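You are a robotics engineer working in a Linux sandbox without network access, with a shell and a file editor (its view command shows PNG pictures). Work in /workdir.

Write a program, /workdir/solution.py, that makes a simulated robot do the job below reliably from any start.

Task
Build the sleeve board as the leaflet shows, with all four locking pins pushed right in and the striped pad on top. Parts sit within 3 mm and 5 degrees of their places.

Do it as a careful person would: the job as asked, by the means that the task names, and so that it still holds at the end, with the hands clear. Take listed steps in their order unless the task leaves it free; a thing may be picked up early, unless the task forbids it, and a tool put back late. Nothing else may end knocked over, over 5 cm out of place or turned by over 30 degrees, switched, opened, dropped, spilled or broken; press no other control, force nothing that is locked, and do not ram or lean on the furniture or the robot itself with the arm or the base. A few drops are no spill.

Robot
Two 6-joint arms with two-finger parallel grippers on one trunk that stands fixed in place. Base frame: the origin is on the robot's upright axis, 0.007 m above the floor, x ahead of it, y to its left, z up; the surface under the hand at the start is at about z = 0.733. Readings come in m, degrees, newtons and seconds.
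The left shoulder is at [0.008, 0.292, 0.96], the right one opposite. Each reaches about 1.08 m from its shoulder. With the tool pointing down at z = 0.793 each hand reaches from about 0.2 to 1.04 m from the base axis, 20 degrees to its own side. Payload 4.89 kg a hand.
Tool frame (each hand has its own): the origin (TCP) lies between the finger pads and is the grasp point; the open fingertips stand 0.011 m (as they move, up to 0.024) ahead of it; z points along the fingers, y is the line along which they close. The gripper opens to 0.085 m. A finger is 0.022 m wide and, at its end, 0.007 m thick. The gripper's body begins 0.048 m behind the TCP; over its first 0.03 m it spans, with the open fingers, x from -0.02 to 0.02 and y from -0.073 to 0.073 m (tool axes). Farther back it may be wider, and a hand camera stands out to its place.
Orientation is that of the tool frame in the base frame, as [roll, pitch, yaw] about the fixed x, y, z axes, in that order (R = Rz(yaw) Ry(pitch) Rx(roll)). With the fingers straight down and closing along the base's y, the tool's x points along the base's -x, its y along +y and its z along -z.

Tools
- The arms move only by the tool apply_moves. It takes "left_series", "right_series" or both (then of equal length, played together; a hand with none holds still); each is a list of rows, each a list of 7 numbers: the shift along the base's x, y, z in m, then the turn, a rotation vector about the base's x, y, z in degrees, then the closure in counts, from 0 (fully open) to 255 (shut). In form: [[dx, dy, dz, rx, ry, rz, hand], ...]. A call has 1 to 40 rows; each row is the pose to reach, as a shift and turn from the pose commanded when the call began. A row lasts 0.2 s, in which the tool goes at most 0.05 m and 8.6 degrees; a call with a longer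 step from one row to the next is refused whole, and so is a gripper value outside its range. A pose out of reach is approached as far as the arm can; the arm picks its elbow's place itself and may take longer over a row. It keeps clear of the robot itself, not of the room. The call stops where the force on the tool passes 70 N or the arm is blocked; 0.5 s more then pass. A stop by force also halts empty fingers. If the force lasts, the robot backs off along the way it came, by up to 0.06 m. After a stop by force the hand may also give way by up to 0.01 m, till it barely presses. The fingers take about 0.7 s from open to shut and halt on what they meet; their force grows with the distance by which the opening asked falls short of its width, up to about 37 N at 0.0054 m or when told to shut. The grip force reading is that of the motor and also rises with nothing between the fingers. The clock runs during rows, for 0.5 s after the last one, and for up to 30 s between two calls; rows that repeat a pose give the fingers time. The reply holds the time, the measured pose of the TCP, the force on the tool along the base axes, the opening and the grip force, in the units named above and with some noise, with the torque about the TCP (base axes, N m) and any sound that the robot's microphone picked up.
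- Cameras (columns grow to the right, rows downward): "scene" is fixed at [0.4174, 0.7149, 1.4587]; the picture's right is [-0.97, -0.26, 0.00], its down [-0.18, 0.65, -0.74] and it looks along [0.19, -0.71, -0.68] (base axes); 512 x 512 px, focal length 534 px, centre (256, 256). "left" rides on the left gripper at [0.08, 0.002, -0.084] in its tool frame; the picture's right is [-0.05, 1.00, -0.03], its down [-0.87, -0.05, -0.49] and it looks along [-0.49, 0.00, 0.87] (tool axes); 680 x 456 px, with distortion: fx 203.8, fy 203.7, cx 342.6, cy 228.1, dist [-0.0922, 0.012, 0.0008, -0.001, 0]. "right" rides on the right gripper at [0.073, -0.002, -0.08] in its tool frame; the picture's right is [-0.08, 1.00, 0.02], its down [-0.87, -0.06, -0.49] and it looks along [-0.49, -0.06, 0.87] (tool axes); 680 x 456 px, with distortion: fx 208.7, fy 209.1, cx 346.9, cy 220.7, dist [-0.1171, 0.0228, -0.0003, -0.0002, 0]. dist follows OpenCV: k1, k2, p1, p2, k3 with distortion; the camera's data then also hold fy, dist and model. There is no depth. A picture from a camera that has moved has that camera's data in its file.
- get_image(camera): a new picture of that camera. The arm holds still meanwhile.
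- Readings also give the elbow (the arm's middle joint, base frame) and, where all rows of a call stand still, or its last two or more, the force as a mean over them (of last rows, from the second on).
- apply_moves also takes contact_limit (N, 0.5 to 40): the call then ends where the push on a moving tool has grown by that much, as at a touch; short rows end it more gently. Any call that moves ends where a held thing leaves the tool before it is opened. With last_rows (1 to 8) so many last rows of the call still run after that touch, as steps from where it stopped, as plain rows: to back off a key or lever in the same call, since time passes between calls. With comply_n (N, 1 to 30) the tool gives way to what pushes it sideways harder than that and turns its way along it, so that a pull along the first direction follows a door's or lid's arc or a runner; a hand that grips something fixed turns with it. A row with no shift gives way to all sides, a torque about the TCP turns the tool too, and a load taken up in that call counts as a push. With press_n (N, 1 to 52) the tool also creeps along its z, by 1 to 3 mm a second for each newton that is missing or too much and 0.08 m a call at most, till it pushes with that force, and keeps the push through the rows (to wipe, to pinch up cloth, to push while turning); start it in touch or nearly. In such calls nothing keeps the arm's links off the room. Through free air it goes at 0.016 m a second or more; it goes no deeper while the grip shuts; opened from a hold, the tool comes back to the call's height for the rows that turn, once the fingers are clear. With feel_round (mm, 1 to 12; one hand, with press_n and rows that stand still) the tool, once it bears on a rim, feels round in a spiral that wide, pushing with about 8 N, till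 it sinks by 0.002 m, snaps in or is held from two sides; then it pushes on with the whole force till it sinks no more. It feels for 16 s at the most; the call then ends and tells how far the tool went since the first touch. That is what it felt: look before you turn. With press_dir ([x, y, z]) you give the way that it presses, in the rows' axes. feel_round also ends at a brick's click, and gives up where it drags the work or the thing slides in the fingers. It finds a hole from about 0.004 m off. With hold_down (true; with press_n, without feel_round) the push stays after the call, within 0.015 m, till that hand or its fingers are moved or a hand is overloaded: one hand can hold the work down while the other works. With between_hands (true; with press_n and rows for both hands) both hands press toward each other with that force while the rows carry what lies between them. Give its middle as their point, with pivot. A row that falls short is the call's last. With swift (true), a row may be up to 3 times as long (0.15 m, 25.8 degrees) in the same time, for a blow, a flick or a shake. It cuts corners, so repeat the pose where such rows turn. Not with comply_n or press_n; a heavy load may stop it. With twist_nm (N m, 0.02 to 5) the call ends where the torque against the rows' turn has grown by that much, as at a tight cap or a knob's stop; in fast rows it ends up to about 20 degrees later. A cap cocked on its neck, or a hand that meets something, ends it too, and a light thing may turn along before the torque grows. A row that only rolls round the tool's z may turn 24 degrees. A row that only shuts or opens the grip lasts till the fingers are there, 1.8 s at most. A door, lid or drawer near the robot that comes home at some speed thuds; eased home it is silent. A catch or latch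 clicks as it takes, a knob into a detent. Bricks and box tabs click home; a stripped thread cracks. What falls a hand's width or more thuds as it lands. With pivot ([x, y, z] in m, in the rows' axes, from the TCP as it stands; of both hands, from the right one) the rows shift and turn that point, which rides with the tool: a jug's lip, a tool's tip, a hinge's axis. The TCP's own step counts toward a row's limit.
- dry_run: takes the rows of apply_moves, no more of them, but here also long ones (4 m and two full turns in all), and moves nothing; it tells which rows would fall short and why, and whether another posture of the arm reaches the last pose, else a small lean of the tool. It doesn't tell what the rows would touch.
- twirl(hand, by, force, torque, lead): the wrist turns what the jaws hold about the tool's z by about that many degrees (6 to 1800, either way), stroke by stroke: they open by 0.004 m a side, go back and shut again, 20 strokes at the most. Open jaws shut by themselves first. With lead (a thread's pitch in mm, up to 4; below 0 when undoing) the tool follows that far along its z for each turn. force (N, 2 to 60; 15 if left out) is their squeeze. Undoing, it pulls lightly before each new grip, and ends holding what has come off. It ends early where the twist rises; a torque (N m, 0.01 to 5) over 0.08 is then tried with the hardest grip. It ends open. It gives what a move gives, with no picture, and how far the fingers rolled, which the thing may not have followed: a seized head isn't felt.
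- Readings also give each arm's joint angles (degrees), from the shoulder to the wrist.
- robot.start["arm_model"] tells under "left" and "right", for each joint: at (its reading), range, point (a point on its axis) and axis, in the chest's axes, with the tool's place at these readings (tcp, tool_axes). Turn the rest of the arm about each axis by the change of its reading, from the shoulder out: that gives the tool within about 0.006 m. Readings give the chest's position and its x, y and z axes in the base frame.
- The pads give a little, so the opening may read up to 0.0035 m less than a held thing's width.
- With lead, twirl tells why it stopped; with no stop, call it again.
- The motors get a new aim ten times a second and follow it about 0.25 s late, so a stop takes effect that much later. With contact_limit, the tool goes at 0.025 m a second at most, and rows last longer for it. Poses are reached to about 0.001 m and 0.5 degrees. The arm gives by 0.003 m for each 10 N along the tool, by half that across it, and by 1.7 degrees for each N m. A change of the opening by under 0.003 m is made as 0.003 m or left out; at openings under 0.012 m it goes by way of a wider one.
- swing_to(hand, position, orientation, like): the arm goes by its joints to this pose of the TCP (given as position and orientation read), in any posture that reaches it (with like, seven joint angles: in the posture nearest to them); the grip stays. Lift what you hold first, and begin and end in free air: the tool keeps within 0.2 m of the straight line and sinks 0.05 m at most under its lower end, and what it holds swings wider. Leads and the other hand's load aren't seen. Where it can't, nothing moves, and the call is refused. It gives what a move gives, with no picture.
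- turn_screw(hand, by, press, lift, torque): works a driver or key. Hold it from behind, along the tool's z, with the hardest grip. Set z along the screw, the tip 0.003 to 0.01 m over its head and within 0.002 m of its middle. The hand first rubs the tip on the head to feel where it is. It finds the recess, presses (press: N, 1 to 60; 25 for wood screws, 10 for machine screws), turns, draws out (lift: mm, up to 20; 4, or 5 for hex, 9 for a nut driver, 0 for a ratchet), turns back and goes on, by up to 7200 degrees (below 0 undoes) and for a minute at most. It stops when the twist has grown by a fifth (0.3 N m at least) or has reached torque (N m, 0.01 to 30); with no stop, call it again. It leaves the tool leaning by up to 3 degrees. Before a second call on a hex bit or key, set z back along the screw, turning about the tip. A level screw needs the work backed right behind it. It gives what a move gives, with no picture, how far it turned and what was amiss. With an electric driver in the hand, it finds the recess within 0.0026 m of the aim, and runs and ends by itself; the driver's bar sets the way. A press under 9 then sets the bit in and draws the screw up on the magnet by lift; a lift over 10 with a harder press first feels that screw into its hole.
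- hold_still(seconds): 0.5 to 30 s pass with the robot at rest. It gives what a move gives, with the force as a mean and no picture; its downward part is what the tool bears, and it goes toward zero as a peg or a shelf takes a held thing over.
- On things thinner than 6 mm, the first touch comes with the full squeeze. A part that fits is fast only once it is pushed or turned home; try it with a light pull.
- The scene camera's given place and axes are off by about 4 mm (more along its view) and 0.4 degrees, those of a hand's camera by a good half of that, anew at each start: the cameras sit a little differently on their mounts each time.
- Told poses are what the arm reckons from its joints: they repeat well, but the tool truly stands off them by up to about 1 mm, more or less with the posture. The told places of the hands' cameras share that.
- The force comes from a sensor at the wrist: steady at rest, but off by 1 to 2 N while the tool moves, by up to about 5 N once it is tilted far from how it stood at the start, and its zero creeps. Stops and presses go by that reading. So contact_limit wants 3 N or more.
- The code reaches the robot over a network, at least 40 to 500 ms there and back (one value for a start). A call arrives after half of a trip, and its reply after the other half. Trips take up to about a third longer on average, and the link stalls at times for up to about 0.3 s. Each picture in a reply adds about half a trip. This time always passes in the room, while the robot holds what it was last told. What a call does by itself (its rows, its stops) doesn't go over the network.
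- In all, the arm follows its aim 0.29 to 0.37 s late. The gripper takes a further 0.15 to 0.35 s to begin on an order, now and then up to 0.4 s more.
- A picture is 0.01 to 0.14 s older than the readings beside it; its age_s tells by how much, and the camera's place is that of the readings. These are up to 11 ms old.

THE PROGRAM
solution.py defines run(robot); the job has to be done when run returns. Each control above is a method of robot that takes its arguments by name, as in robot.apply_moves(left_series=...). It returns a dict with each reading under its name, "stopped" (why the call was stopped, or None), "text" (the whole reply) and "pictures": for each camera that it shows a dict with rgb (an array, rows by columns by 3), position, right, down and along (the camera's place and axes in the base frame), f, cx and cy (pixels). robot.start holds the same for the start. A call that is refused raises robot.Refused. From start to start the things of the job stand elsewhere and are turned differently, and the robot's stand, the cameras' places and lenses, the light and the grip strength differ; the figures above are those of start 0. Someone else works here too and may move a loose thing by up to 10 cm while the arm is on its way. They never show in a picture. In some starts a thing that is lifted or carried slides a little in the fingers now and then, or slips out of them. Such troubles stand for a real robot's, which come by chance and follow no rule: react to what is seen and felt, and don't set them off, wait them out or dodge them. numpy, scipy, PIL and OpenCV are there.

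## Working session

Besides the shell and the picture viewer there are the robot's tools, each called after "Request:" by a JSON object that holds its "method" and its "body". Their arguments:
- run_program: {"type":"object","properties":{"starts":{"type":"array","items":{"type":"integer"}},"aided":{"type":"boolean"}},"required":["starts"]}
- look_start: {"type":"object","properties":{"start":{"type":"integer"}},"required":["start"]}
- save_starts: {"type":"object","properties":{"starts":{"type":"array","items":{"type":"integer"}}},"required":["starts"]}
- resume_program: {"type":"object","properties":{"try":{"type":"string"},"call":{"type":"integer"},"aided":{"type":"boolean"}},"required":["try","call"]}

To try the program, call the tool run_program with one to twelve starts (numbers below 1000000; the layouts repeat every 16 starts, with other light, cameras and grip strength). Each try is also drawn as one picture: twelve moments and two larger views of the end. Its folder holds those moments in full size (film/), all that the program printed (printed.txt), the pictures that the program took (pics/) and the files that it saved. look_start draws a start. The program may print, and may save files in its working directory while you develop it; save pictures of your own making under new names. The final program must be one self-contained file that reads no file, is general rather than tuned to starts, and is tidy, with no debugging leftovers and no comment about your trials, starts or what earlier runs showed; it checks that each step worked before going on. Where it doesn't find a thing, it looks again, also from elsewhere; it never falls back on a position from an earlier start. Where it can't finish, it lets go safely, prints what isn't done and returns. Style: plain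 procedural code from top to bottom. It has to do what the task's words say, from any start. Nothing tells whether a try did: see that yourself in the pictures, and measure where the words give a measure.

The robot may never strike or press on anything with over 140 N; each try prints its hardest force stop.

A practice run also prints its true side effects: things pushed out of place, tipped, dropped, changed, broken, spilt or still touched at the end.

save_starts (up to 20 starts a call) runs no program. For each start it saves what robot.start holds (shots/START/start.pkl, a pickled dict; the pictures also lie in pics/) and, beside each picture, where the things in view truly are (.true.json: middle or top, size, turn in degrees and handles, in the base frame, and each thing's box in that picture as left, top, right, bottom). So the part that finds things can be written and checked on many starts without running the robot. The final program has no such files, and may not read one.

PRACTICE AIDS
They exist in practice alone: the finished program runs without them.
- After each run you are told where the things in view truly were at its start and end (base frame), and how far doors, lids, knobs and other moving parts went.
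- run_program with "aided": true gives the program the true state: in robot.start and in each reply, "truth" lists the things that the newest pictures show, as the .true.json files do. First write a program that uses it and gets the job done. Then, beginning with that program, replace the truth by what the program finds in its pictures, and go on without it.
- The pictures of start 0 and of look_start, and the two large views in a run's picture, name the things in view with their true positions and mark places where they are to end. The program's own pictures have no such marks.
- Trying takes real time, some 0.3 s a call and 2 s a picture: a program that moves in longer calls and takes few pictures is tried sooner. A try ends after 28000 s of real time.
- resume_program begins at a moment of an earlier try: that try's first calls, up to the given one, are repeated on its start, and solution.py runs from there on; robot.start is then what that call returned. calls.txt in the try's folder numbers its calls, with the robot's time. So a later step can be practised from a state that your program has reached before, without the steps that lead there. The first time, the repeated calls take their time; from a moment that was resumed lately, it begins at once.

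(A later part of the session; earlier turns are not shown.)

```bash
cd /workdir && cat src/60_moves.py src/70_survey.py
```

```text
# ---------------------------------------------------------------- moving

@functools.cache
def hand_points(millimetres):
    """Points all over the hand, its camera and its cable box, at this opening."""
    pieces = hand_pieces(millimetres / 1000) + HAND_EXTRAS
    blend = box(*[np.linspace(0, 1, 4)] * 3)
    weights = np.prod(abs(blend[:, None] - box((0, 1), (0, 1), (0, 1))), axis=2)
    return np.vstack([weights @ piece for piece in pieces])


def link_points(links):
    return (links[:, :1] + np.linspace(0, 1, 6)[:, None] * (links[:, 1:] - links[:, :1])).reshape(-1, 3)


def arm_points(job, hand, T, width):
    """Balls, as middles and radii, that make up an arm with its tool at T."""
    reached = posture(job, hand, T)
    points = place(T, hand_points(round(width * 1000))[::3])
    if not reached:
        return points, np.zeros(len(points))
    return np.vstack([points, link_points(reached[1])]), np.r_[np.zeros(len(points)), LINK_RADII]


def room_around(job, points, ignore, radii=0.0):
    """The least distance of the points from the table's clutter and from the things."""
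    clutter = on_map(job["clutter"], points)
    room = np.where(clutter > 0, 0.6 * (points[:, 2] - job["table"] - clutter) - radii, 1).min()
    room = min(room, (np.maximum(points[:, 0] - TRUNK_FRONT, points[:, 2] - TRUNK_TOP) - radii).min() - 0.005,
               (np.minimum(points - job["bounds"][0], job["bounds"][1] - points)[:, :2].min(1) - radii).min())
    low, high = points.min(0), points.max(0)
    for name, thing in job["things"].items():
        middle = thing["T"][:3, 3]
        near = np.linalg.norm(middle - middle.clip(low, high)) < SHAPES[thing["kind"]]["radius"] + 0.05
        if near and name not in ignore:
            room = min(room, (distance_to(job, thing, points) - radii).min())
    return room


def room_between_arms(job, hand, T, width, other_T, other_width):
    a, a_radii = arm_points(job, hand, T, width)
    b, b_radii = arm_points(job, other_hand(hand), other_T, other_width)
    return (cdist(a, b) - a_radii[:, None] - b_radii).min()


def room_for_hand(job, hand, T, width, ignore=()):
    """How much room hand and arm have at this pose; -1 if it is out of reach."""
    reached = posture(job, hand, T)
    if not reached:
        return -1
    points, links = place(T, hand_points(round(width * 1000))), link_points(reached[1])
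    room = min(points[:, 2].min(), (links[:, 2] - LINK_RADII).min() - 0.01) - job["table"]
    if room < -0.003:
        return room
    return min(room, room_around(job, points, ignore), room_around(job, links, ignore, LINK_RADII + 0.005))


def room_for_thing(job, name, T, ignore=()):
    points = place(T, SHAPES[job["things"][name]["kind"]]["points"][::2] * job["scale"])
    return room_around(job, points, (name, *ignore))


def leg(start, goal, whole_turns=0, pace=1.0, turn_rate=7.8):
    """Poses from start to goal, two to a row, with a gentle start and end."""
    quaternion = Rotation.from_matrix(goal[:3, :3] @ start[:3, :3].T).as_quat(canonical=True)
    yaw = 2 * np.degrees(np.arctan2(quaternion[2], quaternion[3])) + 360 * whole_turns
    tip = rotvec(turn(Z, -yaw) @ goal[:3, :3] @ start[:3, :3].T)
    way = goal[:3, 3] - start[:3, 3]
    rows = max(np.linalg.norm(way) / 0.046, np.hypot(yaw, np.linalg.norm(tip)) / turn_rate) / pace
    count = 2 * int(np.ceil(rows + 1))
    speeds = np.minimum(np.minimum(np.arange(count), np.arange(count)[::-1]) + 1, 3)
    return [frame(start[:3, 3] + t * way, turn(Z, t * yaw) @ turn(tip, t) @ start[:3, :3])
            for t in np.cumsum(speeds) / speeds.sum()]


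def followable(job, hand, poses):
    postures = [posture(job, hand, T) for T in poses]
    return all(postures) and abs(np.diff([joints for joints, _ in postures], axis=0)).max() < 40


def room_on_way(job, hand, T, width, load=None, alone=False):
    """How much room an arm and its load (name, pose in the hand) have, also from the other arm unless alone."""
    room, other = room_for_hand(job, hand, T, width, load[:1] if load else ()), other_hand(hand)
    if load:
        held = dict(job["things"][load[0]], T=T @ load[1])
        room = min(room, room_for_thing(job, load[0], held["T"]), corners_of(job, held)[:, 2].min() - job["table"])
    if not alone:
        room = min(room, room_between_arms(job, hand, T, width, tool_pose(job, other), opening(job, other)))
    return room


def route(job, hand, start, goal, widths, load=None, alone=False):
    """The lowest clear way from start to goal, with the fingers going from one width to the other."""
    room = functools.partial(room_on_way, job, hand, load=load, alone=alone)

    def raised(T, height, drawn_in):
        inward = unit((job["shoulder"][hand] - T[:3, 3]) * (1, 1, 0))
        return shifted(T, Z * max(height - T[2, 3], 0) + drawn_in * inward)

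    ends = [(T[:3, 3], room(T, width) - 0.002) for T, width in ((start, widths[0]), (goal, max(widths)))]

    def clear(poses, i):
        margin = min([0.015] + [free + 0.1 * np.linalg.norm(poses[i][:3, 3] - p) for p, free in ends])
        return room(poses[i], widths[0] if i < 0.6 * len(poses) else max(widths)) > margin

    heights = [0, *(max(start[2, 3], goal[2, 3]) + np.array([0, 0.04, 0.09, 0.15, 0.22]))]
    for drawn_in, height, turns in itertools.product((0, 0.05, 0.12, -0.08, 0.2), heights, (0, 1, -1)):
        up, over = raised(start, height, drawn_in), raised(goal, height, drawn_in)
        poses = []
        for a, b, whole in ((start, up, 0), (up, over, turns), (over, goal, 0)):
            if a is up or not np.allclose(a, b):
                poses += leg(a, b, whole, 0.7 if load else 1.0, 4 if load and load[0] in ("arm", "pad") else 7.8)
        scattered = sorted(range(len(poses)), key=lambda i: 2 * i % 5)
        if followable(job, hand, poses) and all(clear(poses, i) for i in scattered):
            return poses
    return None


def closure(width):
    return float(np.clip(255 * (1 - width / FULL_OPENING), 0, 255))


def play(job, hand, poses, width=None, **options):
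    """Sends the poses as rows, the last third with the fingers at width; tells why it stopped, if so."""
    closures = np.full(len(poses), float(job["closure"][hand]))
    if width is not None:
        closures[2 * len(poses) // 3:] = closure(width)
    for first in range(0, len(poses), 40):
        aim, batch = job["aim"][hand], poses[first:first + 40]
        rows = [[*(T[:3, 3] - aim[:3, 3]), *rotvec(T[:3, :3] @ aim[:3, :3].T), fingers]
                for T, fingers in zip(batch, closures[first:])]
        job["reading"] = job["robot"].apply_moves(**{hand + "_series": np.array(rows).tolist()}, **options)
        job["closure"][hand] = rows[-1][6]
        stopped, now = job["reading"]["stopped"], tool_pose(job, hand)
        astray = apart(batch[-1], now)[0] > 0.002 and np.linalg.norm(tool_force(job, hand)) < 5
        job["aim"][hand] = now if stopped or astray or "press_n" in options else batch[-1]
        if hand in job["load"]:
            name, in_hand = job["load"][hand]
            job["things"][name]["T"] = now @ in_hand
            if opening(job, hand) < 0.003 or "left the tool" in (stopped or ""):
                del job["load"][hand]
                lose(job, name)
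                raise Setback(f"{name} slipped out of the fingers")
        if stopped:
            break
    return stopped


def set_opening(job, hand, width):
    play(job, hand, [job["aim"][hand]], width)


def go_straight(job, hand, goal, pace=0.5, **options):
    return play(job, hand, leg(job["aim"][hand], goal, pace=pace)[1::2] + [goal], **options)


def go(job, hand, goal, width=None):
    """Moves to the goal by a clear way and sets the fingers to width as it arrives; tells if it got there."""
    start, load = job["aim"][hand], job["load"].get(hand)
    widths = opening(job, hand), opening(job, hand) if width is None else width
    poses = route(job, hand, start, goal, widths, load)
    if not poses and room_on_way(job, hand, start, widths[0], load) < 0.015:
        steps = [leg(start, shifted(start, 0.03 * unit(way))) for way in box((-1, 0, 1), (-1, 0, 1), (0, 1))]
        step = max(steps, key=lambda step: sum(min(room_on_way(job, hand, T, widths[0], load), 0.015) for T in step))
        poses = route(job, hand, step[-1], goal, widths, load)
        poses = poses and step + poses
    if not poses or play(job, hand, poses[1::2] + [goal], width):
        return False
    job["aim"][hand] = between(job["aim"][hand], tool_pose(job, hand), 0.5)
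    return apart(tool_pose(job, hand), goal)[0] < 0.005


def homes(job, hand, other_poses):
    """Poses in which a hand is out of the way, with their room from the other hand's poses; the best first."""
    poses = [frame((x, side_of(hand) * y, job["table"] + z), pointing())
             for x, y, z in ((0.36, 0.42, 0.30), (0.52, 0.46, 0.40), (0.36, 0.46, 0.60), (0.68, 0.46, 0.45))]
    rooms = [min([0.06] + [room_between_arms(job, hand, home, FULL_OPENING, T, FULL_OPENING) for T in other_poses])
             for home in poses]
    return sorted(zip(rooms, poses), key=lambda option: -option[0])


def park(job, hand, other_poses=()):
    return any(apart(tool_pose(job, hand), home)[0] < 0.03 or go(job, hand, home)
               for _, home in homes(job, hand, other_poses))


def go_past(job, hand, goal, width=None):
    """Like go, but sends the other arm home if that is in the way."""
    other, poses = other_hand(hand), [goal, tool_pose(job, hand)]
    if room_between_arms(job, hand, goal, FULL_OPENING, tool_pose(job, other), opening(job, other)) < 0.05:
        park(job, other, poses)
    if not (go(job, hand, goal, width) or (park(job, other, poses) and go(job, hand, goal, width))):
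        job["hindered"].append(hand)
        raise Setback(f"the {hand} hand found no way")


def push(job, hand, way, limit):
    """Moves slowly along the way till the push has grown by the limit; tells whether it has."""
    shares = np.linspace(0, 1, 2 + int(np.linalg.norm(way) / 0.002))[1:]
    return bool(play(job, hand, [shifted(job["aim"][hand], share * way) for share in shares], contact_limit=limit))


def press(job, hand, direction, force, rows, **options):
    play(job, hand, [job["aim"][hand]] * rows, press_n=force, press_dir=unit(direction).tolist(), **options)


def ease_off(job, hand):
    """Backs off till the tool hardly presses."""
    for _ in range(4):
        force = tool_force(job, hand)
        if np.linalg.norm(force) > 6:
            go_straight(job, hand, shifted(job["aim"][hand], force * (0.00015, 0.00015, 0.0004)))
            job["aim"][hand] = tool_pose(job, hand)


def straight_down(job, hand):
    """The direction in which to press so that the arm, as it gives, pushes straight down."""
    return -Z - 0.11 * unit((tool_pose(job, hand)[:3, 3] - job["shoulder"][hand]) * (1, 1, 0))


# ---------------------------------------------------------------- looking round

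CAMERA_PLACE, CAMERA_AIM = np.array([0.078, 0, -0.083]), unit([-0.3, 0, 0.954])


def viewpoint(target, distance, yaw, lean):
    """The tool pose whose camera has the target in the clear part of its picture."""
    R = pointing(yaw, lean)
    return frame(target - R @ (CAMERA_PLACE + distance * CAMERA_AIM), R)


def in_sight(job, hand, eye, target, ignore):
    """Whether neither the other arm nor a thing stands between this hand's camera and the target."""
    line = target + np.arange(0.02, np.linalg.norm(eye - target), 0.008)[:, None] * unit(eye - target)
    other = other_hand(hand)
    points, radii = arm_points(job, other, tool_pose(job, other), opening(job, other))
    return room_around(job, line, ignore) > 0 and (cdist(line, points) - radii).min() > 0.01


def viewpoints(job, hand, target, distance, sides=(), ignore=()):
    """Poses that show the target, best from one of these sides and near where the hand is."""
    options = []
    for yaw, lean, farther in itertools.product(range(0, 360, 20), (-10, 10, 30, 45), (0, 0.06, 0.14)):
        T = viewpoint(target, distance + farther, yaw, lean)
        shift, angle = apart(tool_pose(job, hand), T)
        askew = min((angle_between(place(T, CAMERA_PLACE) - target, side) for side in sides), default=0)
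        options.append((askew + 150 * farther + 20 * shift + 0.1 * angle, T))
    other = other_hand(hand)
    for _, T in sorted(options, key=lambda option: option[0]):
        if (posture(job, hand, T) and in_sight(job, hand, place(T, CAMERA_PLACE), target, ignore)
                and room_between_arms(job, hand, T, FULL_OPENING, tool_pose(job, other), opening(job, other)) > 0.04):
            yield T


def look_from(job, hand, poses, count=99):
    """Views from the first so many of these poses that the hand can get to."""
    views = []
    for T in itertools.islice((T for T in poses if room_for_hand(job, hand, T, FULL_OPENING) > 0.02), 10):
        if go(job, hand, T, FULL_OPENING):
            views.append(take_view(job, hand))
            if len(views) == count:
                break
    return views


def table_front(job):
    return AREA[0, 0] + MAP_CELL * np.argmax(job["bare"].mean(1) > 0.25)


def sweep(job, hand, variant=0):
    """Views of this hand's half of the table from above; each variant looks from other places."""
    if other_hand(hand) not in job["load"]:
        park(job, other_hand(hand))
    side, poses = side_of(hand), []
    for ahead, aside, yaw in ((0.12, 0.10, -10), (0.34, 0.13, -35), (0.36, 0.42, 20), (0.16, 0.42, -50), (0.04, 0.3, 0)):
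        x = table_front(job) + ahead + 0.05 * np.sin(2.0 * variant)
        y = side * (aside + 0.06 * np.sin(4.0 * variant))
        spot = (np.clip(x, 0.33, 0.85), y, job["table"] + 0.30)
        leaning = [frame(spot, pointing(side * yaw + 50 * np.sin(variant), lean)) for lean in (0, 10, 20)]
        poses += [T for T in leaning if posture(job, hand, T)][:1]
    return look_from(job, hand, poses)


def calibration_views(job, hand):
    """Views of the base board's nearer half from well different sides."""
    park(job, other_hand(hand))
    ends = place(job["things"]["base"]["T"], [(-0.09, 0, BASE_TOP), (0.09, 0, BASE_TOP)])
    target = max(ends, key=lambda end: side_of(hand) * end[1])
    views = []
    for yaw, leans in ((0, (35, 25)), (80, (-35, -25, -10)), (20, (-10, 0, 10)), (-80, (35, 25, 10))):
        poses = [viewpoint(target, distance, side_of(hand) * yaw, lean)
                 for lean in leans for distance in (0.24, 0.30, 0.36)]
        views += look_from(job, hand, [T for T in poses if T[2, 3] > job["table"] + 0.17], 1)
    return views


def survey(job):
    """Finds the table and all parts, and calibrates the hands' cameras on them."""
    views = [make_view(job, hand, job["reading"]["pictures"][hand]) for hand in HANDS]
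    map_table(job, views)
    job["clutter"] *= 0
    for variant in range(3):
        views += sweep(job, "right", variant) + sweep(job, "left", variant)
        if find_base(job, views):
            break
    else:
        return False
    for name in ("holder", "arm", "rest", "post"):
        find(job, views, name)
    views += calibration_views(job, "left") + calibration_views(job, "right")
    for spans in ((10, 8, 6, 4), (3, 2, 2)):
        trusted = [name for name in job["things"] if name == "base" or likeness(job, views, name) > 0.65]
        fit(job, views, [resting(job, [name]) for name in trusted], spans, calibrate=True)
        fit(job, views, [resting(job, [name]) for name in job["things"]], (4, 3))
    job["calibrated"] = set(HANDS)
    for view in views:
        mask_fingers(job, view)
    names = ("holder", "arm", "rest", "pad", "knee", "post", *PINS, *DOWELS)
    for variant in range(3):
        views += sweep(job, "right", variant) + sweep(job, "left", variant) if variant else []
        for name in names:
            if name not in job["things"] or likeness(job, views, name) < 0.7:
                find(job, views, name)
        job["bare"] = False
        map_table(job, views)
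        if job["things"].keys() >= set(names):
            break
    corners = np.vstack([corners_of(job, thing) for thing in job["things"].values()])
    reach = np.vstack([OWN_SPACE, corners + (0.28, 0.21, 0), corners - (0, 0.21, 0)])
    job["bounds"] = reach.min(0), reach.max(0)
    job["workplace"] = covered_by(np.vstack([corners + step for step in (0.04 * X, -X, 0.04 * Y, -0.04 * Y)]))
    return True


def free_hands_of(job):
    return [hand for hand in HANDS if hand not in job["load"]]


def views_round(job, spot):
    """Views of a spot on the table from three sides."""
    spot = np.r_[spot[:2], job["table"] + 0.02]
    hand = min(free_hands_of(job), key=lambda hand: np.linalg.norm(job["shoulder"][hand] - spot))
    if other_hand(hand) not in job["load"]:
        park(job, other_hand(hand))
    views = []
    for yaw in (70, 180, 290):
        poses = viewpoints(job, hand, spot, 0.27, [turn(Z, yaw) @ (X + 1.5 * Z)], list(job["things"]))
        views += look_from(job, hand, (T for T in poses if T[2, 3] > job["table"] + 0.17), 1)
    return views


def more_views(job, spot):
    """Ever wider sets of views: round the spot, if there is one, then all over the table."""
    views = []
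    if spot is not None:
        views += views_round(job, spot)
        yield views
    for variant in range(3):
        yield views + [view for hand in free_hands_of(job) for view in sweep(job, hand, variant)]


def look_for(job, name):
    """Finds a part anew."""
    for views in more_views(job, job["lost"].get(name)):
        if find(job, views, name) or find(job, views, name, on_things=True):
            _check(job, name)  # DEV
            return map_table(job, views)
    raise Setback(f"{name} is nowhere to be seen")


def look_for_work(job):
    """Finds the base board anew, with all that is built on it."""
    built = {name: job["things"][name] for name in job["built"]}
    for views in more_views(job, built["base"]["T"][:3, 3]):
        for name in built:
            del job["things"][name]
        found = find(job, views, "base") and job["things"]["base"]["T"]
        job["things"].update(built)
        for yaw in (0, 180) if found is not False else ():
            move_things(job, built, found @ frame(R=turn(Z, yaw)) @ inverse(built["base"]["T"]))
            if refit(job, views, resting(job, work(job))) and likeness(job, views, *built) > 0.7:
                return
    raise Setback("the base board is nowhere to be seen")
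```

```bash
cd /workdir && cat src/80_handle.py
```

```text
# ---------------------------------------------------------------- gripping

TIGHT = (*DOWELS, "pad")
BOARD_PINCHES = [((x, 0, BOARD / 2), closing, width) for x in (-0.008, -0.04, 0.025, -0.07, 0.055)
                 for closing, width in ((Y, 2 * arm_half_width(x)), (Z, BOARD))]
# Where the fingers can pinch each kind of part: the point, the closing direction and the width.
PINCHES = dict(
    post=[((0, 0, z), closing, width) for z in (0.01, 0.03) for closing, width in ((Y, 0.032), (X, 0.056))],
    knee=[((0.008, 0, 0.03), Y, 0.032), ((-0.01, 0, 0), Y, 0.032), ((0.05, 0, 0.03), Y, 0.032),
          ((0, 0, 0.053), X, 0.040), ((0, 0, 0.057), X, 0.040), ((0.004, 0, 0), X, 0.064)],
    arm=BOARD_PINCHES, pad=BOARD_PINCHES,
    pin=[((0, 0, 0.009), Y, 0.016), ((0, 0, 0.04), Y, 0.006)],
    dowel=[((0, 0, 0.004), Y, 0.012), ((0, 0, 0), Z, 0.026)])


def grip_at(point, inward, closing, beyond, width):
    """The tool pose, pointing inward, whose fingertips reach so far beyond a point."""
    z, y = unit(inward), unit(closing)
    return frame(np.asarray(point) + z * (beyond - fingertip(width)), np.c_[np.cross(y, z), y, z])


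def grips(job, name):
    """Ways to hold a part for putting it in: (cost, tool pose in the part's frame, width)."""
    kind, s = job["things"][name]["kind"], job["scale"]
    found = []
    for lean, flip in itertools.product(range(-50, 51, 5), (1, -1)):
        inward, corner = turn(Y, lean) @ -Z, 0.011 * abs(np.sin(np.radians(lean)))
        cost = abs(lean)
        if kind in ("post", "knee"):
            width = 0.032 * s
            T = grip_at((0.008 * (kind == "knee"), 0, SHOULDER * s - 0.012), inward, flip * Y, 0.016, width)
        elif kind in ("arm", "pad"):
            width = 2 * arm_half_width(-0.008) * s
            T = grip_at((-0.008, 0, 0.010 * s), inward, flip * Y, (0.010 * s - 0.003 - corner) / -inward[2], width)
            cost += 8 * (T[0, 0] > 0)
        elif kind == "dowel":
            width = 0.012 * s
            aside = 0.011 * np.sign(lean) * (1 - abs(lean) / 50 + inward[2])
            T = grip_at((aside, 0, 0.0015 + corner), inward, flip * Y, 0, width)
        else:
            width, cost = 0.016 * s, abs(lean - 15)
            T = grip_at((0, 0, PIN_HEAD * s - 0.0135), turn(Y, -lean) @ X, flip * Y, 0.006, width)
            if T[2, 0] > 0:
                continue
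            found.append((cost + 12, backed_off(T, 0.003), width))
        found.append((cost, T, width))
    return found


def seat(job, name):
    """A part's place in the base board's frame, and the way along which it goes in."""
    kind, s = name.split()[0], job["scale"]
    if kind == "pin":
        x, upper = SLOTS[PINS.index(name) % 2], name in PINS[2:]
        side = arm_half_width(x) if upper else BASE_HALF_WIDTH
        level = ARM_LEVEL + BOARD / 2 if upper else BASE_TOP - BOARD / 2
        spot, R = (x, -side - PIN_HEAD, level), turn(Z, 90) @ turn(Y, 90)
        return frame(s * np.array(spot), R), Y * s * (PIN_LENGTH - PIN_HEAD)
    if kind == "dowel":
        spot, depth = (DOWEL_HOLES[DOWELS.index(name)], 0, ARM_LEVEL + BOARD), DOWEL_HALF
    elif kind in ("post", "knee"):
        spot, depth = (SLOTS[kind == "knee"], 0, (BASE_TOP + ARM_LEVEL) / 2), BOARD
    else:
        spot, depth = (0, 0, ARM_LEVEL + BOARD * (kind == "pad")), DOWEL_HALF if kind == "pad" else BOARD
    return frame(s * np.array(spot)), -Z * s * depth


def goal_of(job, name):
    base = job["things"]["base"]["T"]
    T, way = seat(job, name)
    return base @ T, base[:3, :3] @ way


@functools.cache
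def spins(name):
    """Turns that leave a part the same, those about its own z first."""
    kind = name.split()[0]
    about_z = range(0, 360, {"post": 180, "dowel": 30, "pin": 15}.get(kind, 360))
    over = (0, 180) if kind in ("post", "knee", "dowel") else (0,)
    return np.array([frame(R=turn(Z, angle) @ turn(X, flip)) for flip in over for angle in about_z])


def backed_off(T, distance):
    return T @ frame((0, 0, -distance))


def strain(job, hand, T):
    """How awkward a pose is for the arm, in the units of a grip's cost."""
    joints, _ = posture(job, hand, T) or (np.zeros(6), None)
    stretch = max(35 - joints[2], 0) + max(joints[2] - 148, 0) + max(abs(joints[5]) - 150, 0)
    crossing = max(-side_of(hand) * T[1, 3] - 0.12, 0)
    return (0.3 * stretch + 0.02 * abs(joints[5]) + 0.3 * angle_between(T[:3, 2], -Z) + 60 * crossing
            + 10 * job["hindered"].count(hand))


def open_width(width):
    return min(width + 0.022, FULL_OPENING)


def view_width(width):
    return min(width + 0.04, FULL_OPENING)


def can_take(job, hand, name, T, width):
    return (T[2, 2] < -0.3 and room_for_hand(job, hand, T, width, [name]) > 0.001
            and room_for_hand(job, hand, T, open_width(width), [name]) > 0.001
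            and room_for_hand(job, hand, backed_off(T, 0.02), open_width(width), [name]) > 0.001
            and room_for_hand(job, hand, backed_off(T, 0.045), view_width(width), [name]) > 0.004
            and bool(posture(job, hand, shifted(T, 0.035 * Z))))


def bearing_poses(job, hand, spots, other_poses=()):
    """Poses that set the shut fingertips on one of these spots of the work (cost, x, height), the best first."""
    options = []
    for (cost, x, z), yaw, lean in itertools.product(spots, range(0, 360, 15), range(-45, 46, 15)):
        R = pointing(yaw, lean)
        spot = place(job["things"]["base"]["T"], np.array([x, 0, z]) * job["scale"])
        T = frame(spot - R @ (0.011 * np.sign(lean), 0, fingertip(0)), R)
        if posture(job, hand, T):
            options.append((cost + strain(job, hand, T) + 0.05 * apart(T, tool_pose(job, hand))[1], T))
    return (T for _, T in sorted(options, key=lambda option: option[0])
            if all(room_between_arms(job, hand, T, 0, pose, 0.03) > (0.013 if job["load"] else 0.02) for pose in other_poses)
            and room_for_hand(job, hand, shifted(T, 0.025 * Z), 0) > 0.01)


def holding_poses(job, hand, pin, other_poses):
    """Poses that hold the work down over this pin or nearer to the board's middle, so that it can't swivel."""
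    top, line = ARM_LEVEL + BOARD, SLOTS[PINS.index(pin) % 2]
    spots = [(SLOTS[0], top), (SLOTS[1], top), (-0.01, top if "arm" in job["built"] else ARM_LEVEL)]
    return bearing_poses(job, hand, [(200 * (x - line), x, z) for x, z in spots if x >= line], other_poses)


def able_hands(job):
    return [hand for hand in HANDS if job["hindered"].count(hand) < 2] or HANDS


def ways_in(job, name):
    """The hands and grips that can put the part in: (cost, hand, grip, width, tool poses before and at its place)."""
    goal, way = goal_of(job, name)
    found = []
    for (cost, grip, width), hand in itertools.product(sorted(grips(job, name), key=lambda g: g[0]), able_hands(job)):
        for put in [goal @ spin @ grip for spin in spins(name)][::1 + 2 * (name in DOWELS)]:
            hover = shifted(put, -way - 0.02 * unit(way))
            if put[2, 2] < -0.3 and all(room_for_hand(job, hand, T, width + 0.008, [name]) > 0.0008
                                        for T in (put, hover, between(put, hover, 0.5), backed_off(put, 0.045))):
                found.append((cost + strain(job, hand, hover), hand, grip, width, (hover, put)))
    return sorted(found, key=lambda option: option[0])


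def plan_mount(job, name, ways):
    """The easiest of these ways in by which the part can be taken as it lies."""
    lying, goal = job["things"][name]["T"], goal_of(job, name)[0]
    options = [(cost + strain(job, hand, T), hand, T, width, poses)
               for cost, hand, grip, width, poses in ways
               for T in lying @ spins(name) @ grip if T[2, 2] < -0.3 and posture(job, hand, T)]
    options.sort(key=lambda option: option[0])
    takes = (option for option in options if can_take(job, option[1], name, *option[2:4]))
    for _, hand, T, width, (hover, put) in itertools.islice(takes, 25):
        plan = dict(hand=hand, grip=inverse(lying) @ T, width=width, spin=inverse(goal) @ put @ inverse(T) @ lying)
        held_down = name not in PINS or any(True for _ in holding_poses(job, other_hand(hand), name, (hover, put)))
        if held_down and can_carry(job, name, plan, hover):
            return plan
    return None


def can_carry(job, name, plan, goal):
    """Whether there is a way to the goal for hand and part, and a place for the other hand meanwhile."""
    hand, start = plan["hand"], job["things"][name]["T"] @ plan["grip"]
    start = start if hand in job["load"] else shifted(start, 0.03 * Z)
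    return (homes(job, other_hand(hand), [start, backed_off(start, 0.03), goal])[0][0] > 0.02
            and route(job, hand, start, goal, [plan["width"]] * 2, (name, inverse(plan["grip"])), alone=True))


def pinches(job, name):
    """All ways in which a hand can pick the part up as it lies: (cost, hand, grip, width)."""
    thing, s, found = job["things"][name], job["scale"], []
    weight_at = np.mean([piece.mean(0) for piece in SHAPES[thing["kind"]]["pieces"]], 0)
    for (point, closing, width), angle, spin in itertools.product(PINCHES[thing["kind"]], range(0, 360, 15), spins(name)):
        inward, up = turn(closing, angle) @ np.roll(closing, 1), (thing["T"] @ spin)[2, :3]
        if up @ inward > -0.45 or (width < 0.02 and abs(up @ closing) > 0.27):
            continue
        toward_up = np.sign(up @ np.cross(closing, inward)) * np.cross(closing, inward)
        for (beyond, aside), flip in itertools.product(((0.012, 0), (0.006, 0), (0.002, 0), (0.002, 0.006)), (1, -1)):
            grip = spin @ grip_at(np.multiply(point, s) + aside * toward_up, inward, flip * closing, beyond, width * s)
            fingers = place(thing["T"] @ grip, hand_points(round(1000 * width * s) + 4))
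            if distance_to(job, thing, fingers).min() > 0.0008:
                found += [(300 * np.linalg.norm(point - weight_at) + 1000 * (aside - beyond), hand, grip, width * s)
                          for hand in able_hands(job) if can_take(job, hand, name, thing["T"] @ grip, width * s)]
    return found


def free_places(job, name, lie):
    """Poses in which the part would lie free on bare table, out of the pins' way, each with a cost."""
    thing, cells = job["things"][name], grid(MAP_CELL, job["table"] + 0.012)
    x, y, _ = place(inverse(job["things"]["base"]["T"]), cells).transpose(2, 0, 1)
    free = job["bare"] & job["workplace"] & ((abs(x + 0.1) > 0.12) | (abs(y + 0.09) > 0.12))
    for other in job["things"].values():
        free &= (other is thing) | (distance_to(job, other, cells) > 0.005)
    room = MAP_CELL * ndimage.distance_transform_edt(free)
    spots = cells[::4, ::4][free[::4, ::4]] * (1, 1, 0)
    found = []
    for yaw in range(0, 360, 15):
        R = turn(Z, yaw) @ lie
        corners = corners_of(job, dict(thing, T=frame(R=R)))
        lying = frame(np.r_[-corners.mean(0)[:2], job["table"] - corners[:, 2].min()], R)
        outline = place(lying, SHAPES[thing["kind"]]["points"][::7] * job["scale"])
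        margins = on_map(room, spots[:, None] + outline).min(1)
        costs = (30 * np.linalg.norm((spots - middle_of(job, name))[:, :2], axis=1) - 400 * margins.clip(0, 0.07)
                 + 1000 * (margins < 0.015))
        while len(costs) and costs.min() < 500:
            best = costs.argmin()
            found.append((costs[best], shifted(lying, spots[best])))
            costs[np.linalg.norm(spots - spots[best], axis=1) < 0.09] = 1000
    return found


def moves_to_table(job, name, holds, lie):
    """Plans that lay the part on a free place in this lie, the easiest first."""
    now, places, options = job["things"][name]["T"], free_places(job, name, lie), []
    for hand in HANDS:
        upright = []
        for cost, _, grip, width in (hold for hold in holds if hold[1] == hand):
            spin = min(spins(name), key=lambda spin: lie[2] @ (spin @ grip)[:3, 2])
            leans = [angle_between(R @ grip[:3, 2], -Z) for R in (now[:3, :3], lie @ spin[:3, :3])]
            low = place(places[0][1] @ spin @ grip, hand_points(round(1000 * width)))[:, 2].min() if places else 0
            if leans[1] < 63 and low > job["table"] + 0.001:
                upright.append((cost + 0.01 * np.square(leans).sum(), grip, width, spin))
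        for cost, grip, width, spin in sorted(upright, key=lambda option: option[0])[:8]:
            options += [(cost + more + strain(job, hand, spot @ spin @ grip) + strain(job, hand, now @ grip),
                         dict(hand=hand, grip=grip, width=width, spin=np.eye(4), spot=spot @ spin))
                        for more, spot in places if posture(job, hand, spot @ spin @ grip)]
    plans = (plan for _, plan in sorted(options, key=lambda option: option[0])
             if can_take(job, plan["hand"], name, plan["spot"] @ plan["grip"], plan["width"])
             and room_for_thing(job, name, plan["spot"]) > 0.015)
    offered = []
    for plan in itertools.islice(plans, 400):
        if all(apart(plan["spot"], T)[0] > 0.05 or apart(plan["spot"], T)[1] > 40 for T in offered):
            offered.append(plan["spot"])
            if can_carry(job, name, plan, shifted(plan["spot"] @ plan["grip"], 0.02 * Z)):
                yield plan


def plan_move(job, name):
    """A plan that lays the part so that it can be put in from there; failing that, a step toward it."""
    thing, holds, ways = job["things"][name], pinches(job, name), ways_in(job, name)
    lies = LIES[thing["kind"]]
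    for plan in itertools.islice(moves_to_table(job, name, holds, lies[0]), 30 if ways else 0):
        if plan_mount(dict(job, things={**job["things"], name: dict(thing, T=plan["spot"])}), name, ways):
            return plan
    return next((plan for lie in lies for plan in moves_to_table(job, name, holds, lie)), None)


def blocker(job, name):
    """A loose part that has to make way before this one can be put in, if that is what it takes."""
    spots = np.array([middle_of(job, name), goal_of(job, name)[0][:3, 3]])
    loose = [other for other in ORDER if other in job["things"] and other not in (name, *job["built"])
             and distance_to(job, job["things"][other], spots).min() < 0.15]
    culprit = None
    while loose:
        cleared = dict(job, things={other: thing for other, thing in job["things"].items() if other not in loose})
        if not plan_mount(cleared, name, ways_in(cleared, name)):
            break
        culprit = loose.pop()
    return culprit
```

```bash
cd /workdir && cat src/85_mount.py src/90_run.py
```

```text
# ---------------------------------------------------------------- putting parts in

def take(job, name, plan):
    """Looks at the part once more, grips it and lifts it."""
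    hand, grip, width = plan["hand"], plan["grip"], plan["width"]
    thing = job["things"][name]
    go_past(job, hand, backed_off(thing["T"] @ grip, 0.045), view_width(width))
    flat = frame(middle_of(job, name), turn(Z, heading(thing["T"][:, 0])))
    sliding = freedom([name], flat, (0.0002 if name == "pad" else 0.005, 0.005, 0), (0, 0, 4))
    found_again = name in job["lost"] and np.linalg.norm(job["lost"][name] - middle_of(job, name)) < 0.004
    if not refit(job, [take_view(job, hand)], sliding) and not found_again:
        lose(job, name)
        raise Setback(f"{name} isn't where it was")
    go_straight(job, hand, backed_off(thing["T"] @ grip, 0.03), width=open_width(width))
    if not go_straight(job, hand, thing["T"] @ grip, contact_limit=8):
        set_opening(job, hand, 0)
    say('   width', width, opening(job, hand), tool_force(job, hand))  # DEV
    if abs(opening(job, hand) - width + 0.0005) > 0.004:
        lose(job, name)
        let_go(job, hand)
        raise Setback(f"the fingers missed {name}")
    job["load"][hand] = (name, inverse(grip))
    go_straight(job, hand, shifted(job["aim"][hand], 0.03 * Z))


def put_pose(job, name, plan):
    """The tool pose that has the held part where the plan puts it, and the way along which it goes in."""
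    goal, way = (plan["spot"], -0.001 * Z) if "spot" in plan else goal_of(job, name)
    return goal @ plan["spin"] @ inverse(job["load"][plan["hand"]][1]), way


def line_up(job, name, plan):
    """Brings the part before its place, and measures both with the cameras of both hands."""
    hand, other = plan["hand"], other_hand(plan["hand"])
    for _ in range(3):
        put, way = put_pose(job, name, plan)
        go_past(job, hand, shifted(put, -way - 0.02 * unit(way)))
        tool = tool_pose(job, hand)
        sides = tool[:3, 1], -tool[:3, 1]
        target = middle_of(job, name) + 0.02 * unit(way)
        views = look_from(job, other, viewpoints(job, other, target, 0.2, sides, [name]), 1)
        views.append(take_view(job, hand))
        in_pads = freedom([name], tool @ frame((0, 0, 0.012)), (0.004, 0.0003, 0.004), (0.4, 6, 0.4))
        expected = job["things"][name]["T"]
        twisted = freedom([name], in_pads["pivot"], (0.01, 0.001, 0.005), (4, 15, 7))
        regripped = name in job["lost"] and abs(opening(job, hand) - plan["width"]) < 0.002
        if not (refit(job, views, in_pads) or refit(job, views, twisted) or regripped):
            raise Setback(f"{name} doesn't lie in the fingers as it should")
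        if name in PINS and apart(expected, job["things"][name]["T"])[1] < 3:
            job["things"][name]["T"] = between(expected, job["things"][name]["T"], 0.5)
        job["load"][hand] = (name, inverse(tool) @ job["things"][name]["T"])
        if "spot" not in plan and not refit(job, views, resting(job, work(job), 0.004, 2)):
            look_for_work(job)
        before, (put, way) = put, put_pose(job, name, plan)
        _check(job, name, 'base')  # DEV
        if room_for_hand(job, hand, shifted(put, -0.5 * way * (name in TIGHT)), opening(job, hand), [name]) < -0.002:
            raise Setback(f"{name} has slid too far in the fingers")
        if apart(before, put)[0] < 0.008 and apart(before, put)[1] < 4:
            break
    if go_straight(job, hand, shifted(put, -way - 0.004 * unit(way)), contact_limit=8):
        raise Setback(f"{name} met something before its place")


def bear_on(job, hand, poses, hold):
    """Presses shut fingertips down at the first of the poses that it gets to; tells how high they stay."""
    for T in itertools.islice(poses, 8):
        if go(job, hand, shifted(T, 0.03 * Z), 0):
            go_straight(job, hand, shifted(T, 0.003 * Z), contact_limit=5)
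            press(job, hand, straight_down(job, hand), 50, 6 if hold else 12, hold_down=hold)
            say('   bear', hand, tool_force(job, hand), (tool_pose(job, hand) - T)[2, 3] * 1000, angle_between(T[:3, 2], -Z))  # DEV
            if tool_force(job, hand)[2] > 20:
                return tool_pose(job, hand)[2, 3] - T[2, 3]
            break
    job["hindered"].append(hand)
    raise Setback(f"the {hand} hand couldn't bear on the work")


def lift_off(job, hand):
    ease_off(job, hand)
    go_straight(job, hand, shifted(job["aim"][hand], 0.03 * Z))


def push_home(job, name, plan):
    """Pushes the part in, feeling round for the hole where it meets a rim; tells if it is in."""
    hand = plan["hand"]
    put, way = put_pose(job, name, plan)
    inward, depth = unit(way), np.linalg.norm(way)

    def left():
        R = job['things']['base']['T'][:3, :3]  # DEV
        if job.get('_n') != len(REC.log): say('   at', (tool_pose(job, hand) - put)[:3, 3] @ R * 1000, 'F', tool_force(job, hand) @ R, list(REC.log[-1][1])[1:], (job['reading']['stopped'] or '').split('): ')[-1][:40])  # DEV
        job['_n'] = len(REC.log)  # DEV
        return (put - tool_pose(job, hand))[:3, 3] @ inward

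    push(job, hand, (left() + 0.009) * inward, 9)
    if name in TIGHT:
        press(job, hand, straight_down(job, hand), 28, 8)
        ease_off(job, hand)
    entered = depth - (0.006 if name in PINS else 0.003)
    for reach in (3, 6):
        if left() > entered:
            press(job, hand, inward, 28 if name in TIGHT else 10, 2, feel_round=reach)
            ease_off(job, hand)
    if name in TIGHT or left() > entered:
        return left() < entered
    for limit, near_enough in ((12, 0.001), (16, 0.003), (22, 0.003)):
        if left() > near_enough:
            push(job, hand, (left() + 0.012) * inward, limit)
    return left() < (0.03 if name in PINS else 0.005)


def let_go(job, hand):
    job["load"].pop(hand, None)
    width = min(opening(job, hand) + 0.014, FULL_OPENING)
    set_opening(job, hand, width)
    go_straight(job, hand, backed_off(job["aim"][hand], 0.045), width=max(width, 0.045))


def set_down(job, name, plan):
    """Lowers the held part on to the table and lets go of it."""
    if not push(job, plan["hand"], -0.035 * Z, 4):
        raise Setback(f"{name} didn't reach the table")
    job["things"][name]["T"] = plan["spot"]
    let_go(job, plan["hand"])


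def put_in(job, name, plan):
    """Puts the held part into its place and lets go of it."""
    hand, other = plan["hand"], other_hand(plan["hand"])
    for _ in range(3):
        line_up(job, name, plan)
        put, way = put_pose(job, name, plan)
        if name in PINS:
            bear_on(job, other, holding_poses(job, other, name, [tool_pose(job, hand), put]), hold=True)
        went_in = push_home(job, name, plan)
        if went_in:
            job["things"][name]["T"] = goal_of(job, name)[0]
            job["built"].append(name)
            let_go(job, hand)
        else:
            out = ((put - tool_pose(job, hand))[:3, 3] - way) @ unit(way) - 0.015
            push(job, hand, out * unit(way), 35)
        if name in PINS:
            lift_off(job, other)
        if went_in:
            return
    raise Setback(f"{name} didn't go in")


def standing_out(job, views, name):
    """How far a part that was put in stands out of its place; None if the views don't show it there."""
    thing, others = job["things"][name], [other for other in work(job) if other != name]
    if not refit(job, views, resting(job, work(job), 0.003, 1)):
        return None
    goal, way = goal_of(job, name)
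    poses = [shifted(goal, -out * unit(way)) for out in np.arange(0, np.linalg.norm(way), 0.001)]
    scores = edge_scores(job, views, thing["kind"], poses, 1.5)
    results = []
    for thing["T"] in (goal, poses[scores.argmax()]):
        fit(job, views, [freedom([name], frame(R=swing(Z + 0.001 * X, way)), (0.0003, 0.0003, 0.003), 0),
                         resting(job, others, 0.002, 1)], (4, 3, 2))
        out = (goal_of(job, name)[0] - thing["T"])[:3, 3] @ unit(way)
        results.append((likeness(job, views, name, coloured_share=0.3) - 0.1 * len(results), out))
    thing["T"] = goal_of(job, name)[0]
    quality, out = max(results)
    say('   out', name, (np.array(results) * (100, 1000)).ravel()); _check(job, name)  # DEV
    return out if quality > 0.5 else None


def press_home(job, name):
    """Presses a part right down with the fingertips; tells how far it still stands out."""
    top = ARM_LEVEL + BOARD + BOARD * (name == "pad") + DOWEL_HALF * (name in DOWELS)
    heights = []
    for x in {"pad": DOWEL_HOLES, "arm": DOWEL_HOLES[:1]}.get(name, [seat(job, name)[0][0, 3] / job["scale"]]):
        spot = place(job["things"]["base"]["T"], (x, 0, top))
        hand = min(HANDS, key=lambda hand: np.linalg.norm(tool_pose(job, hand)[:3, 3] - spot) + job["hindered"].count(hand))
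        park(job, other_hand(hand))
        heights.append(bear_on(job, hand, bearing_poses(job, hand, [(0, x, top)]), hold=False))
        lift_off(job, hand)
    return max(heights)


def push_pin_home(job, name, out):
    """Pushes a pin that stands out by so much right in with the shut fingertips."""
    goal, way = goal_of(job, name)
    job["things"][name]["T"] = shifted(goal, -out * unit(way))
    stroke = (out + 0.03) * unit(way)
    options = [(cost + strain(job, hand, T), hand, T)
               for (cost, grip, _), spin, hand in itertools.product(grips(job, name), spins(name), HANDS)
               for T in [shifted(goal, -stroke) @ spin @ grip]
               if T[2, 2] < -0.3 and room_for_hand(job, hand, T, 0) > 0.001]
    if not options:
        raise Setback(f"no hand can get at {name}")
    _, hand, T = min(options, key=lambda option: option[0])
    go_past(job, hand, backed_off(T, 0.04), 0)
    go_straight(job, hand, T, contact_limit=8)
    other = other_hand(hand)
    bear_on(job, other, holding_poses(job, other, name, [T, shifted(T, stroke - 0.017 * unit(way))]), hold=True)
    for limit in (12, 20):
        push(job, hand, T[:3, 3] + stroke - 0.005 * unit(way) - job["aim"][hand][:3, 3], limit)
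    job["things"][name]["T"] = goal
    go_straight(job, hand, backed_off(T, 0.04), width=0.045)
    lift_off(job, other)


def side_views(job, name):
    """Views of a part's place from two sides."""
    goal, way = goal_of(job, name)
    lengthwise, crosswise = job["things"]["base"]["T"][:3, :2].T
    sides = [Z - 0.5 * crosswise + 1.2 * lengthwise, Z - 0.5 * crosswise - 1.2 * lengthwise]
    if name not in PINS:
        sides = [Z + 1.5 * crosswise, Z - 1.5 * crosswise]
    views = []
    for side in sides:
        hand = min(HANDS, key=lambda hand: np.linalg.norm(job["shoulder"][hand] - goal[:3, 3] - 0.1 * side))
        park(job, other_hand(hand))
        views += look_from(job, hand, viewpoints(job, hand, goal[:3, 3], 0.2, [side], [name]), 1)
    return views


def secure(job, name):
    """Checks that a part which was put in is there, and gets it right home."""
    for attempt in range(3):
        out = None if attempt else standing_out(job, [take_view(job, hand) for hand in HANDS], name)
        if out is None or (out > 0.002 and name in PINS):
            views = side_views(job, name)
            if not refit(job, views, resting(job, work(job))):
                look_for_work(job)
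            out = standing_out(job, views, name)
        if out is None:
            job["built"].remove(name)
            lose(job, name)
            raise Setback(f"{name} isn't in its place")
        if (out < 0.002 and name not in TIGHT) or (name not in PINS and press_home(job, name) < 0.0015):
            job["secured"].append(name)
            return
        if name in PINS:
            push_pin_home(job, name, out)


def free_hands(job):
    """After a setback: stops pressing, and lays down what a hand still holds."""
    for hand in HANDS:
        if np.linalg.norm(tool_force(job, hand)) > 12:
            lift_off(job, hand)
    for hand, (name, in_hand) in list(job["load"].items()):
        held = [(0, hand, inverse(in_hand), opening(job, hand))]
        plans = (plan for lie in LIES[job["things"][name]["kind"]] for plan in moves_to_table(job, name, held, lie))
        for plan in itertools.islice(plans, 10):
            over = shifted(put_pose(job, name, plan)[0], 0.04 * Z)
            park(job, other_hand(hand), [over, tool_pose(job, hand)])
            if go(job, hand, over):
                break
        push(job, hand, -0.3 * Z, 4)
        let_go(job, hand)
        lose(job, name)


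def mount(job, name):
    """One try at a part: puts it in, or else lays it or what is in its way so that the next try can."""
    if name not in job["things"]:
        look_for(job, name)
    plan = plan_mount(job, name, ways_in(job, name))
    if plan:
        say('  plan', plan['hand'], plan['grip'][:3, 2]); _check(job, name)  # DEV
        take(job, name, plan)
        put_in(job, name, plan)
        return
    for moved in filter(None, (blocker(job, name), name)):
        plan = plan_move(job, moved)
        if plan:
            say('  move', moved, plan['hand'], plan['grip'][:3, 2], plan['spot'][:3, 3] * 1000); _check(job, moved)  # DEV
            take(job, moved, plan)
            line_up(job, moved, plan)
            set_down(job, moved, plan)
            return
    lose(job, name)
    raise Setback(f"no hand can take {name}")


# ---------------------------------------------------------------- the job

def build(job):
    """Puts the parts in, in the leaflet's order, with several tries for each."""
    for name in ORDER:
        job["hindered"] = []
        for _ in range(8):
            try:
                free_hands(job)
                if name not in job["built"]:
                    mount(job, name)
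                if name in job["built"]:
                    if name in job["secured"]: break  # DEV
                    secure(job, name)
                    break
            except (Setback, job["robot"].Refused) as setback:
                print(setback)
                say('SETBACK', setback)  # DEV
        else:
            return


def withdraw(job):
    """Lets go of everything and takes both hands clear of the work."""
    for _ in range(3):
        try:
            free_hands(job)
            if all([park(job, hand) for hand in HANDS]):
                return
        except (Setback, job["robot"].Refused) as setback:
            print(setback)
    print("the hands couldn't be taken clear")


def run(robot):
    start = robot.start
    job = dict(robot=robot, reading=start, table=0.74, scale=1.0, bare=False, bounds=OWN_SPACE,
               things={}, lost={}, load={}, built=["base"], secured=[], hindered=[], calibrated=set(),
               mount={hand: np.zeros(6) for hand in HANDS}, table_tint={hand: [] for hand in HANDS},
               closure={hand: 0 for hand in HANDS},
               shoulder={hand: np.add(start["arm_model"][hand]["point"][0], start["chest position"])
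                         for hand in HANDS})
    job["aim"] = {hand: tool_pose(job, hand) for hand in HANDS}
    if survey(job):
        say(job['table'], job['scale'], {h: m * 1000 for h, m in job['mount'].items()}, 'missing', set(ORDER) - set(job['things']))  # DEV
        build(job)
    else:
        print("the base board is nowhere to be seen")
    withdraw(job)
    undone = [name for name in ORDER if name not in job["secured"]]
    print("not done, or not seen to be home: " + ", ".join(undone) if undone else "the sleeve board is built")
```

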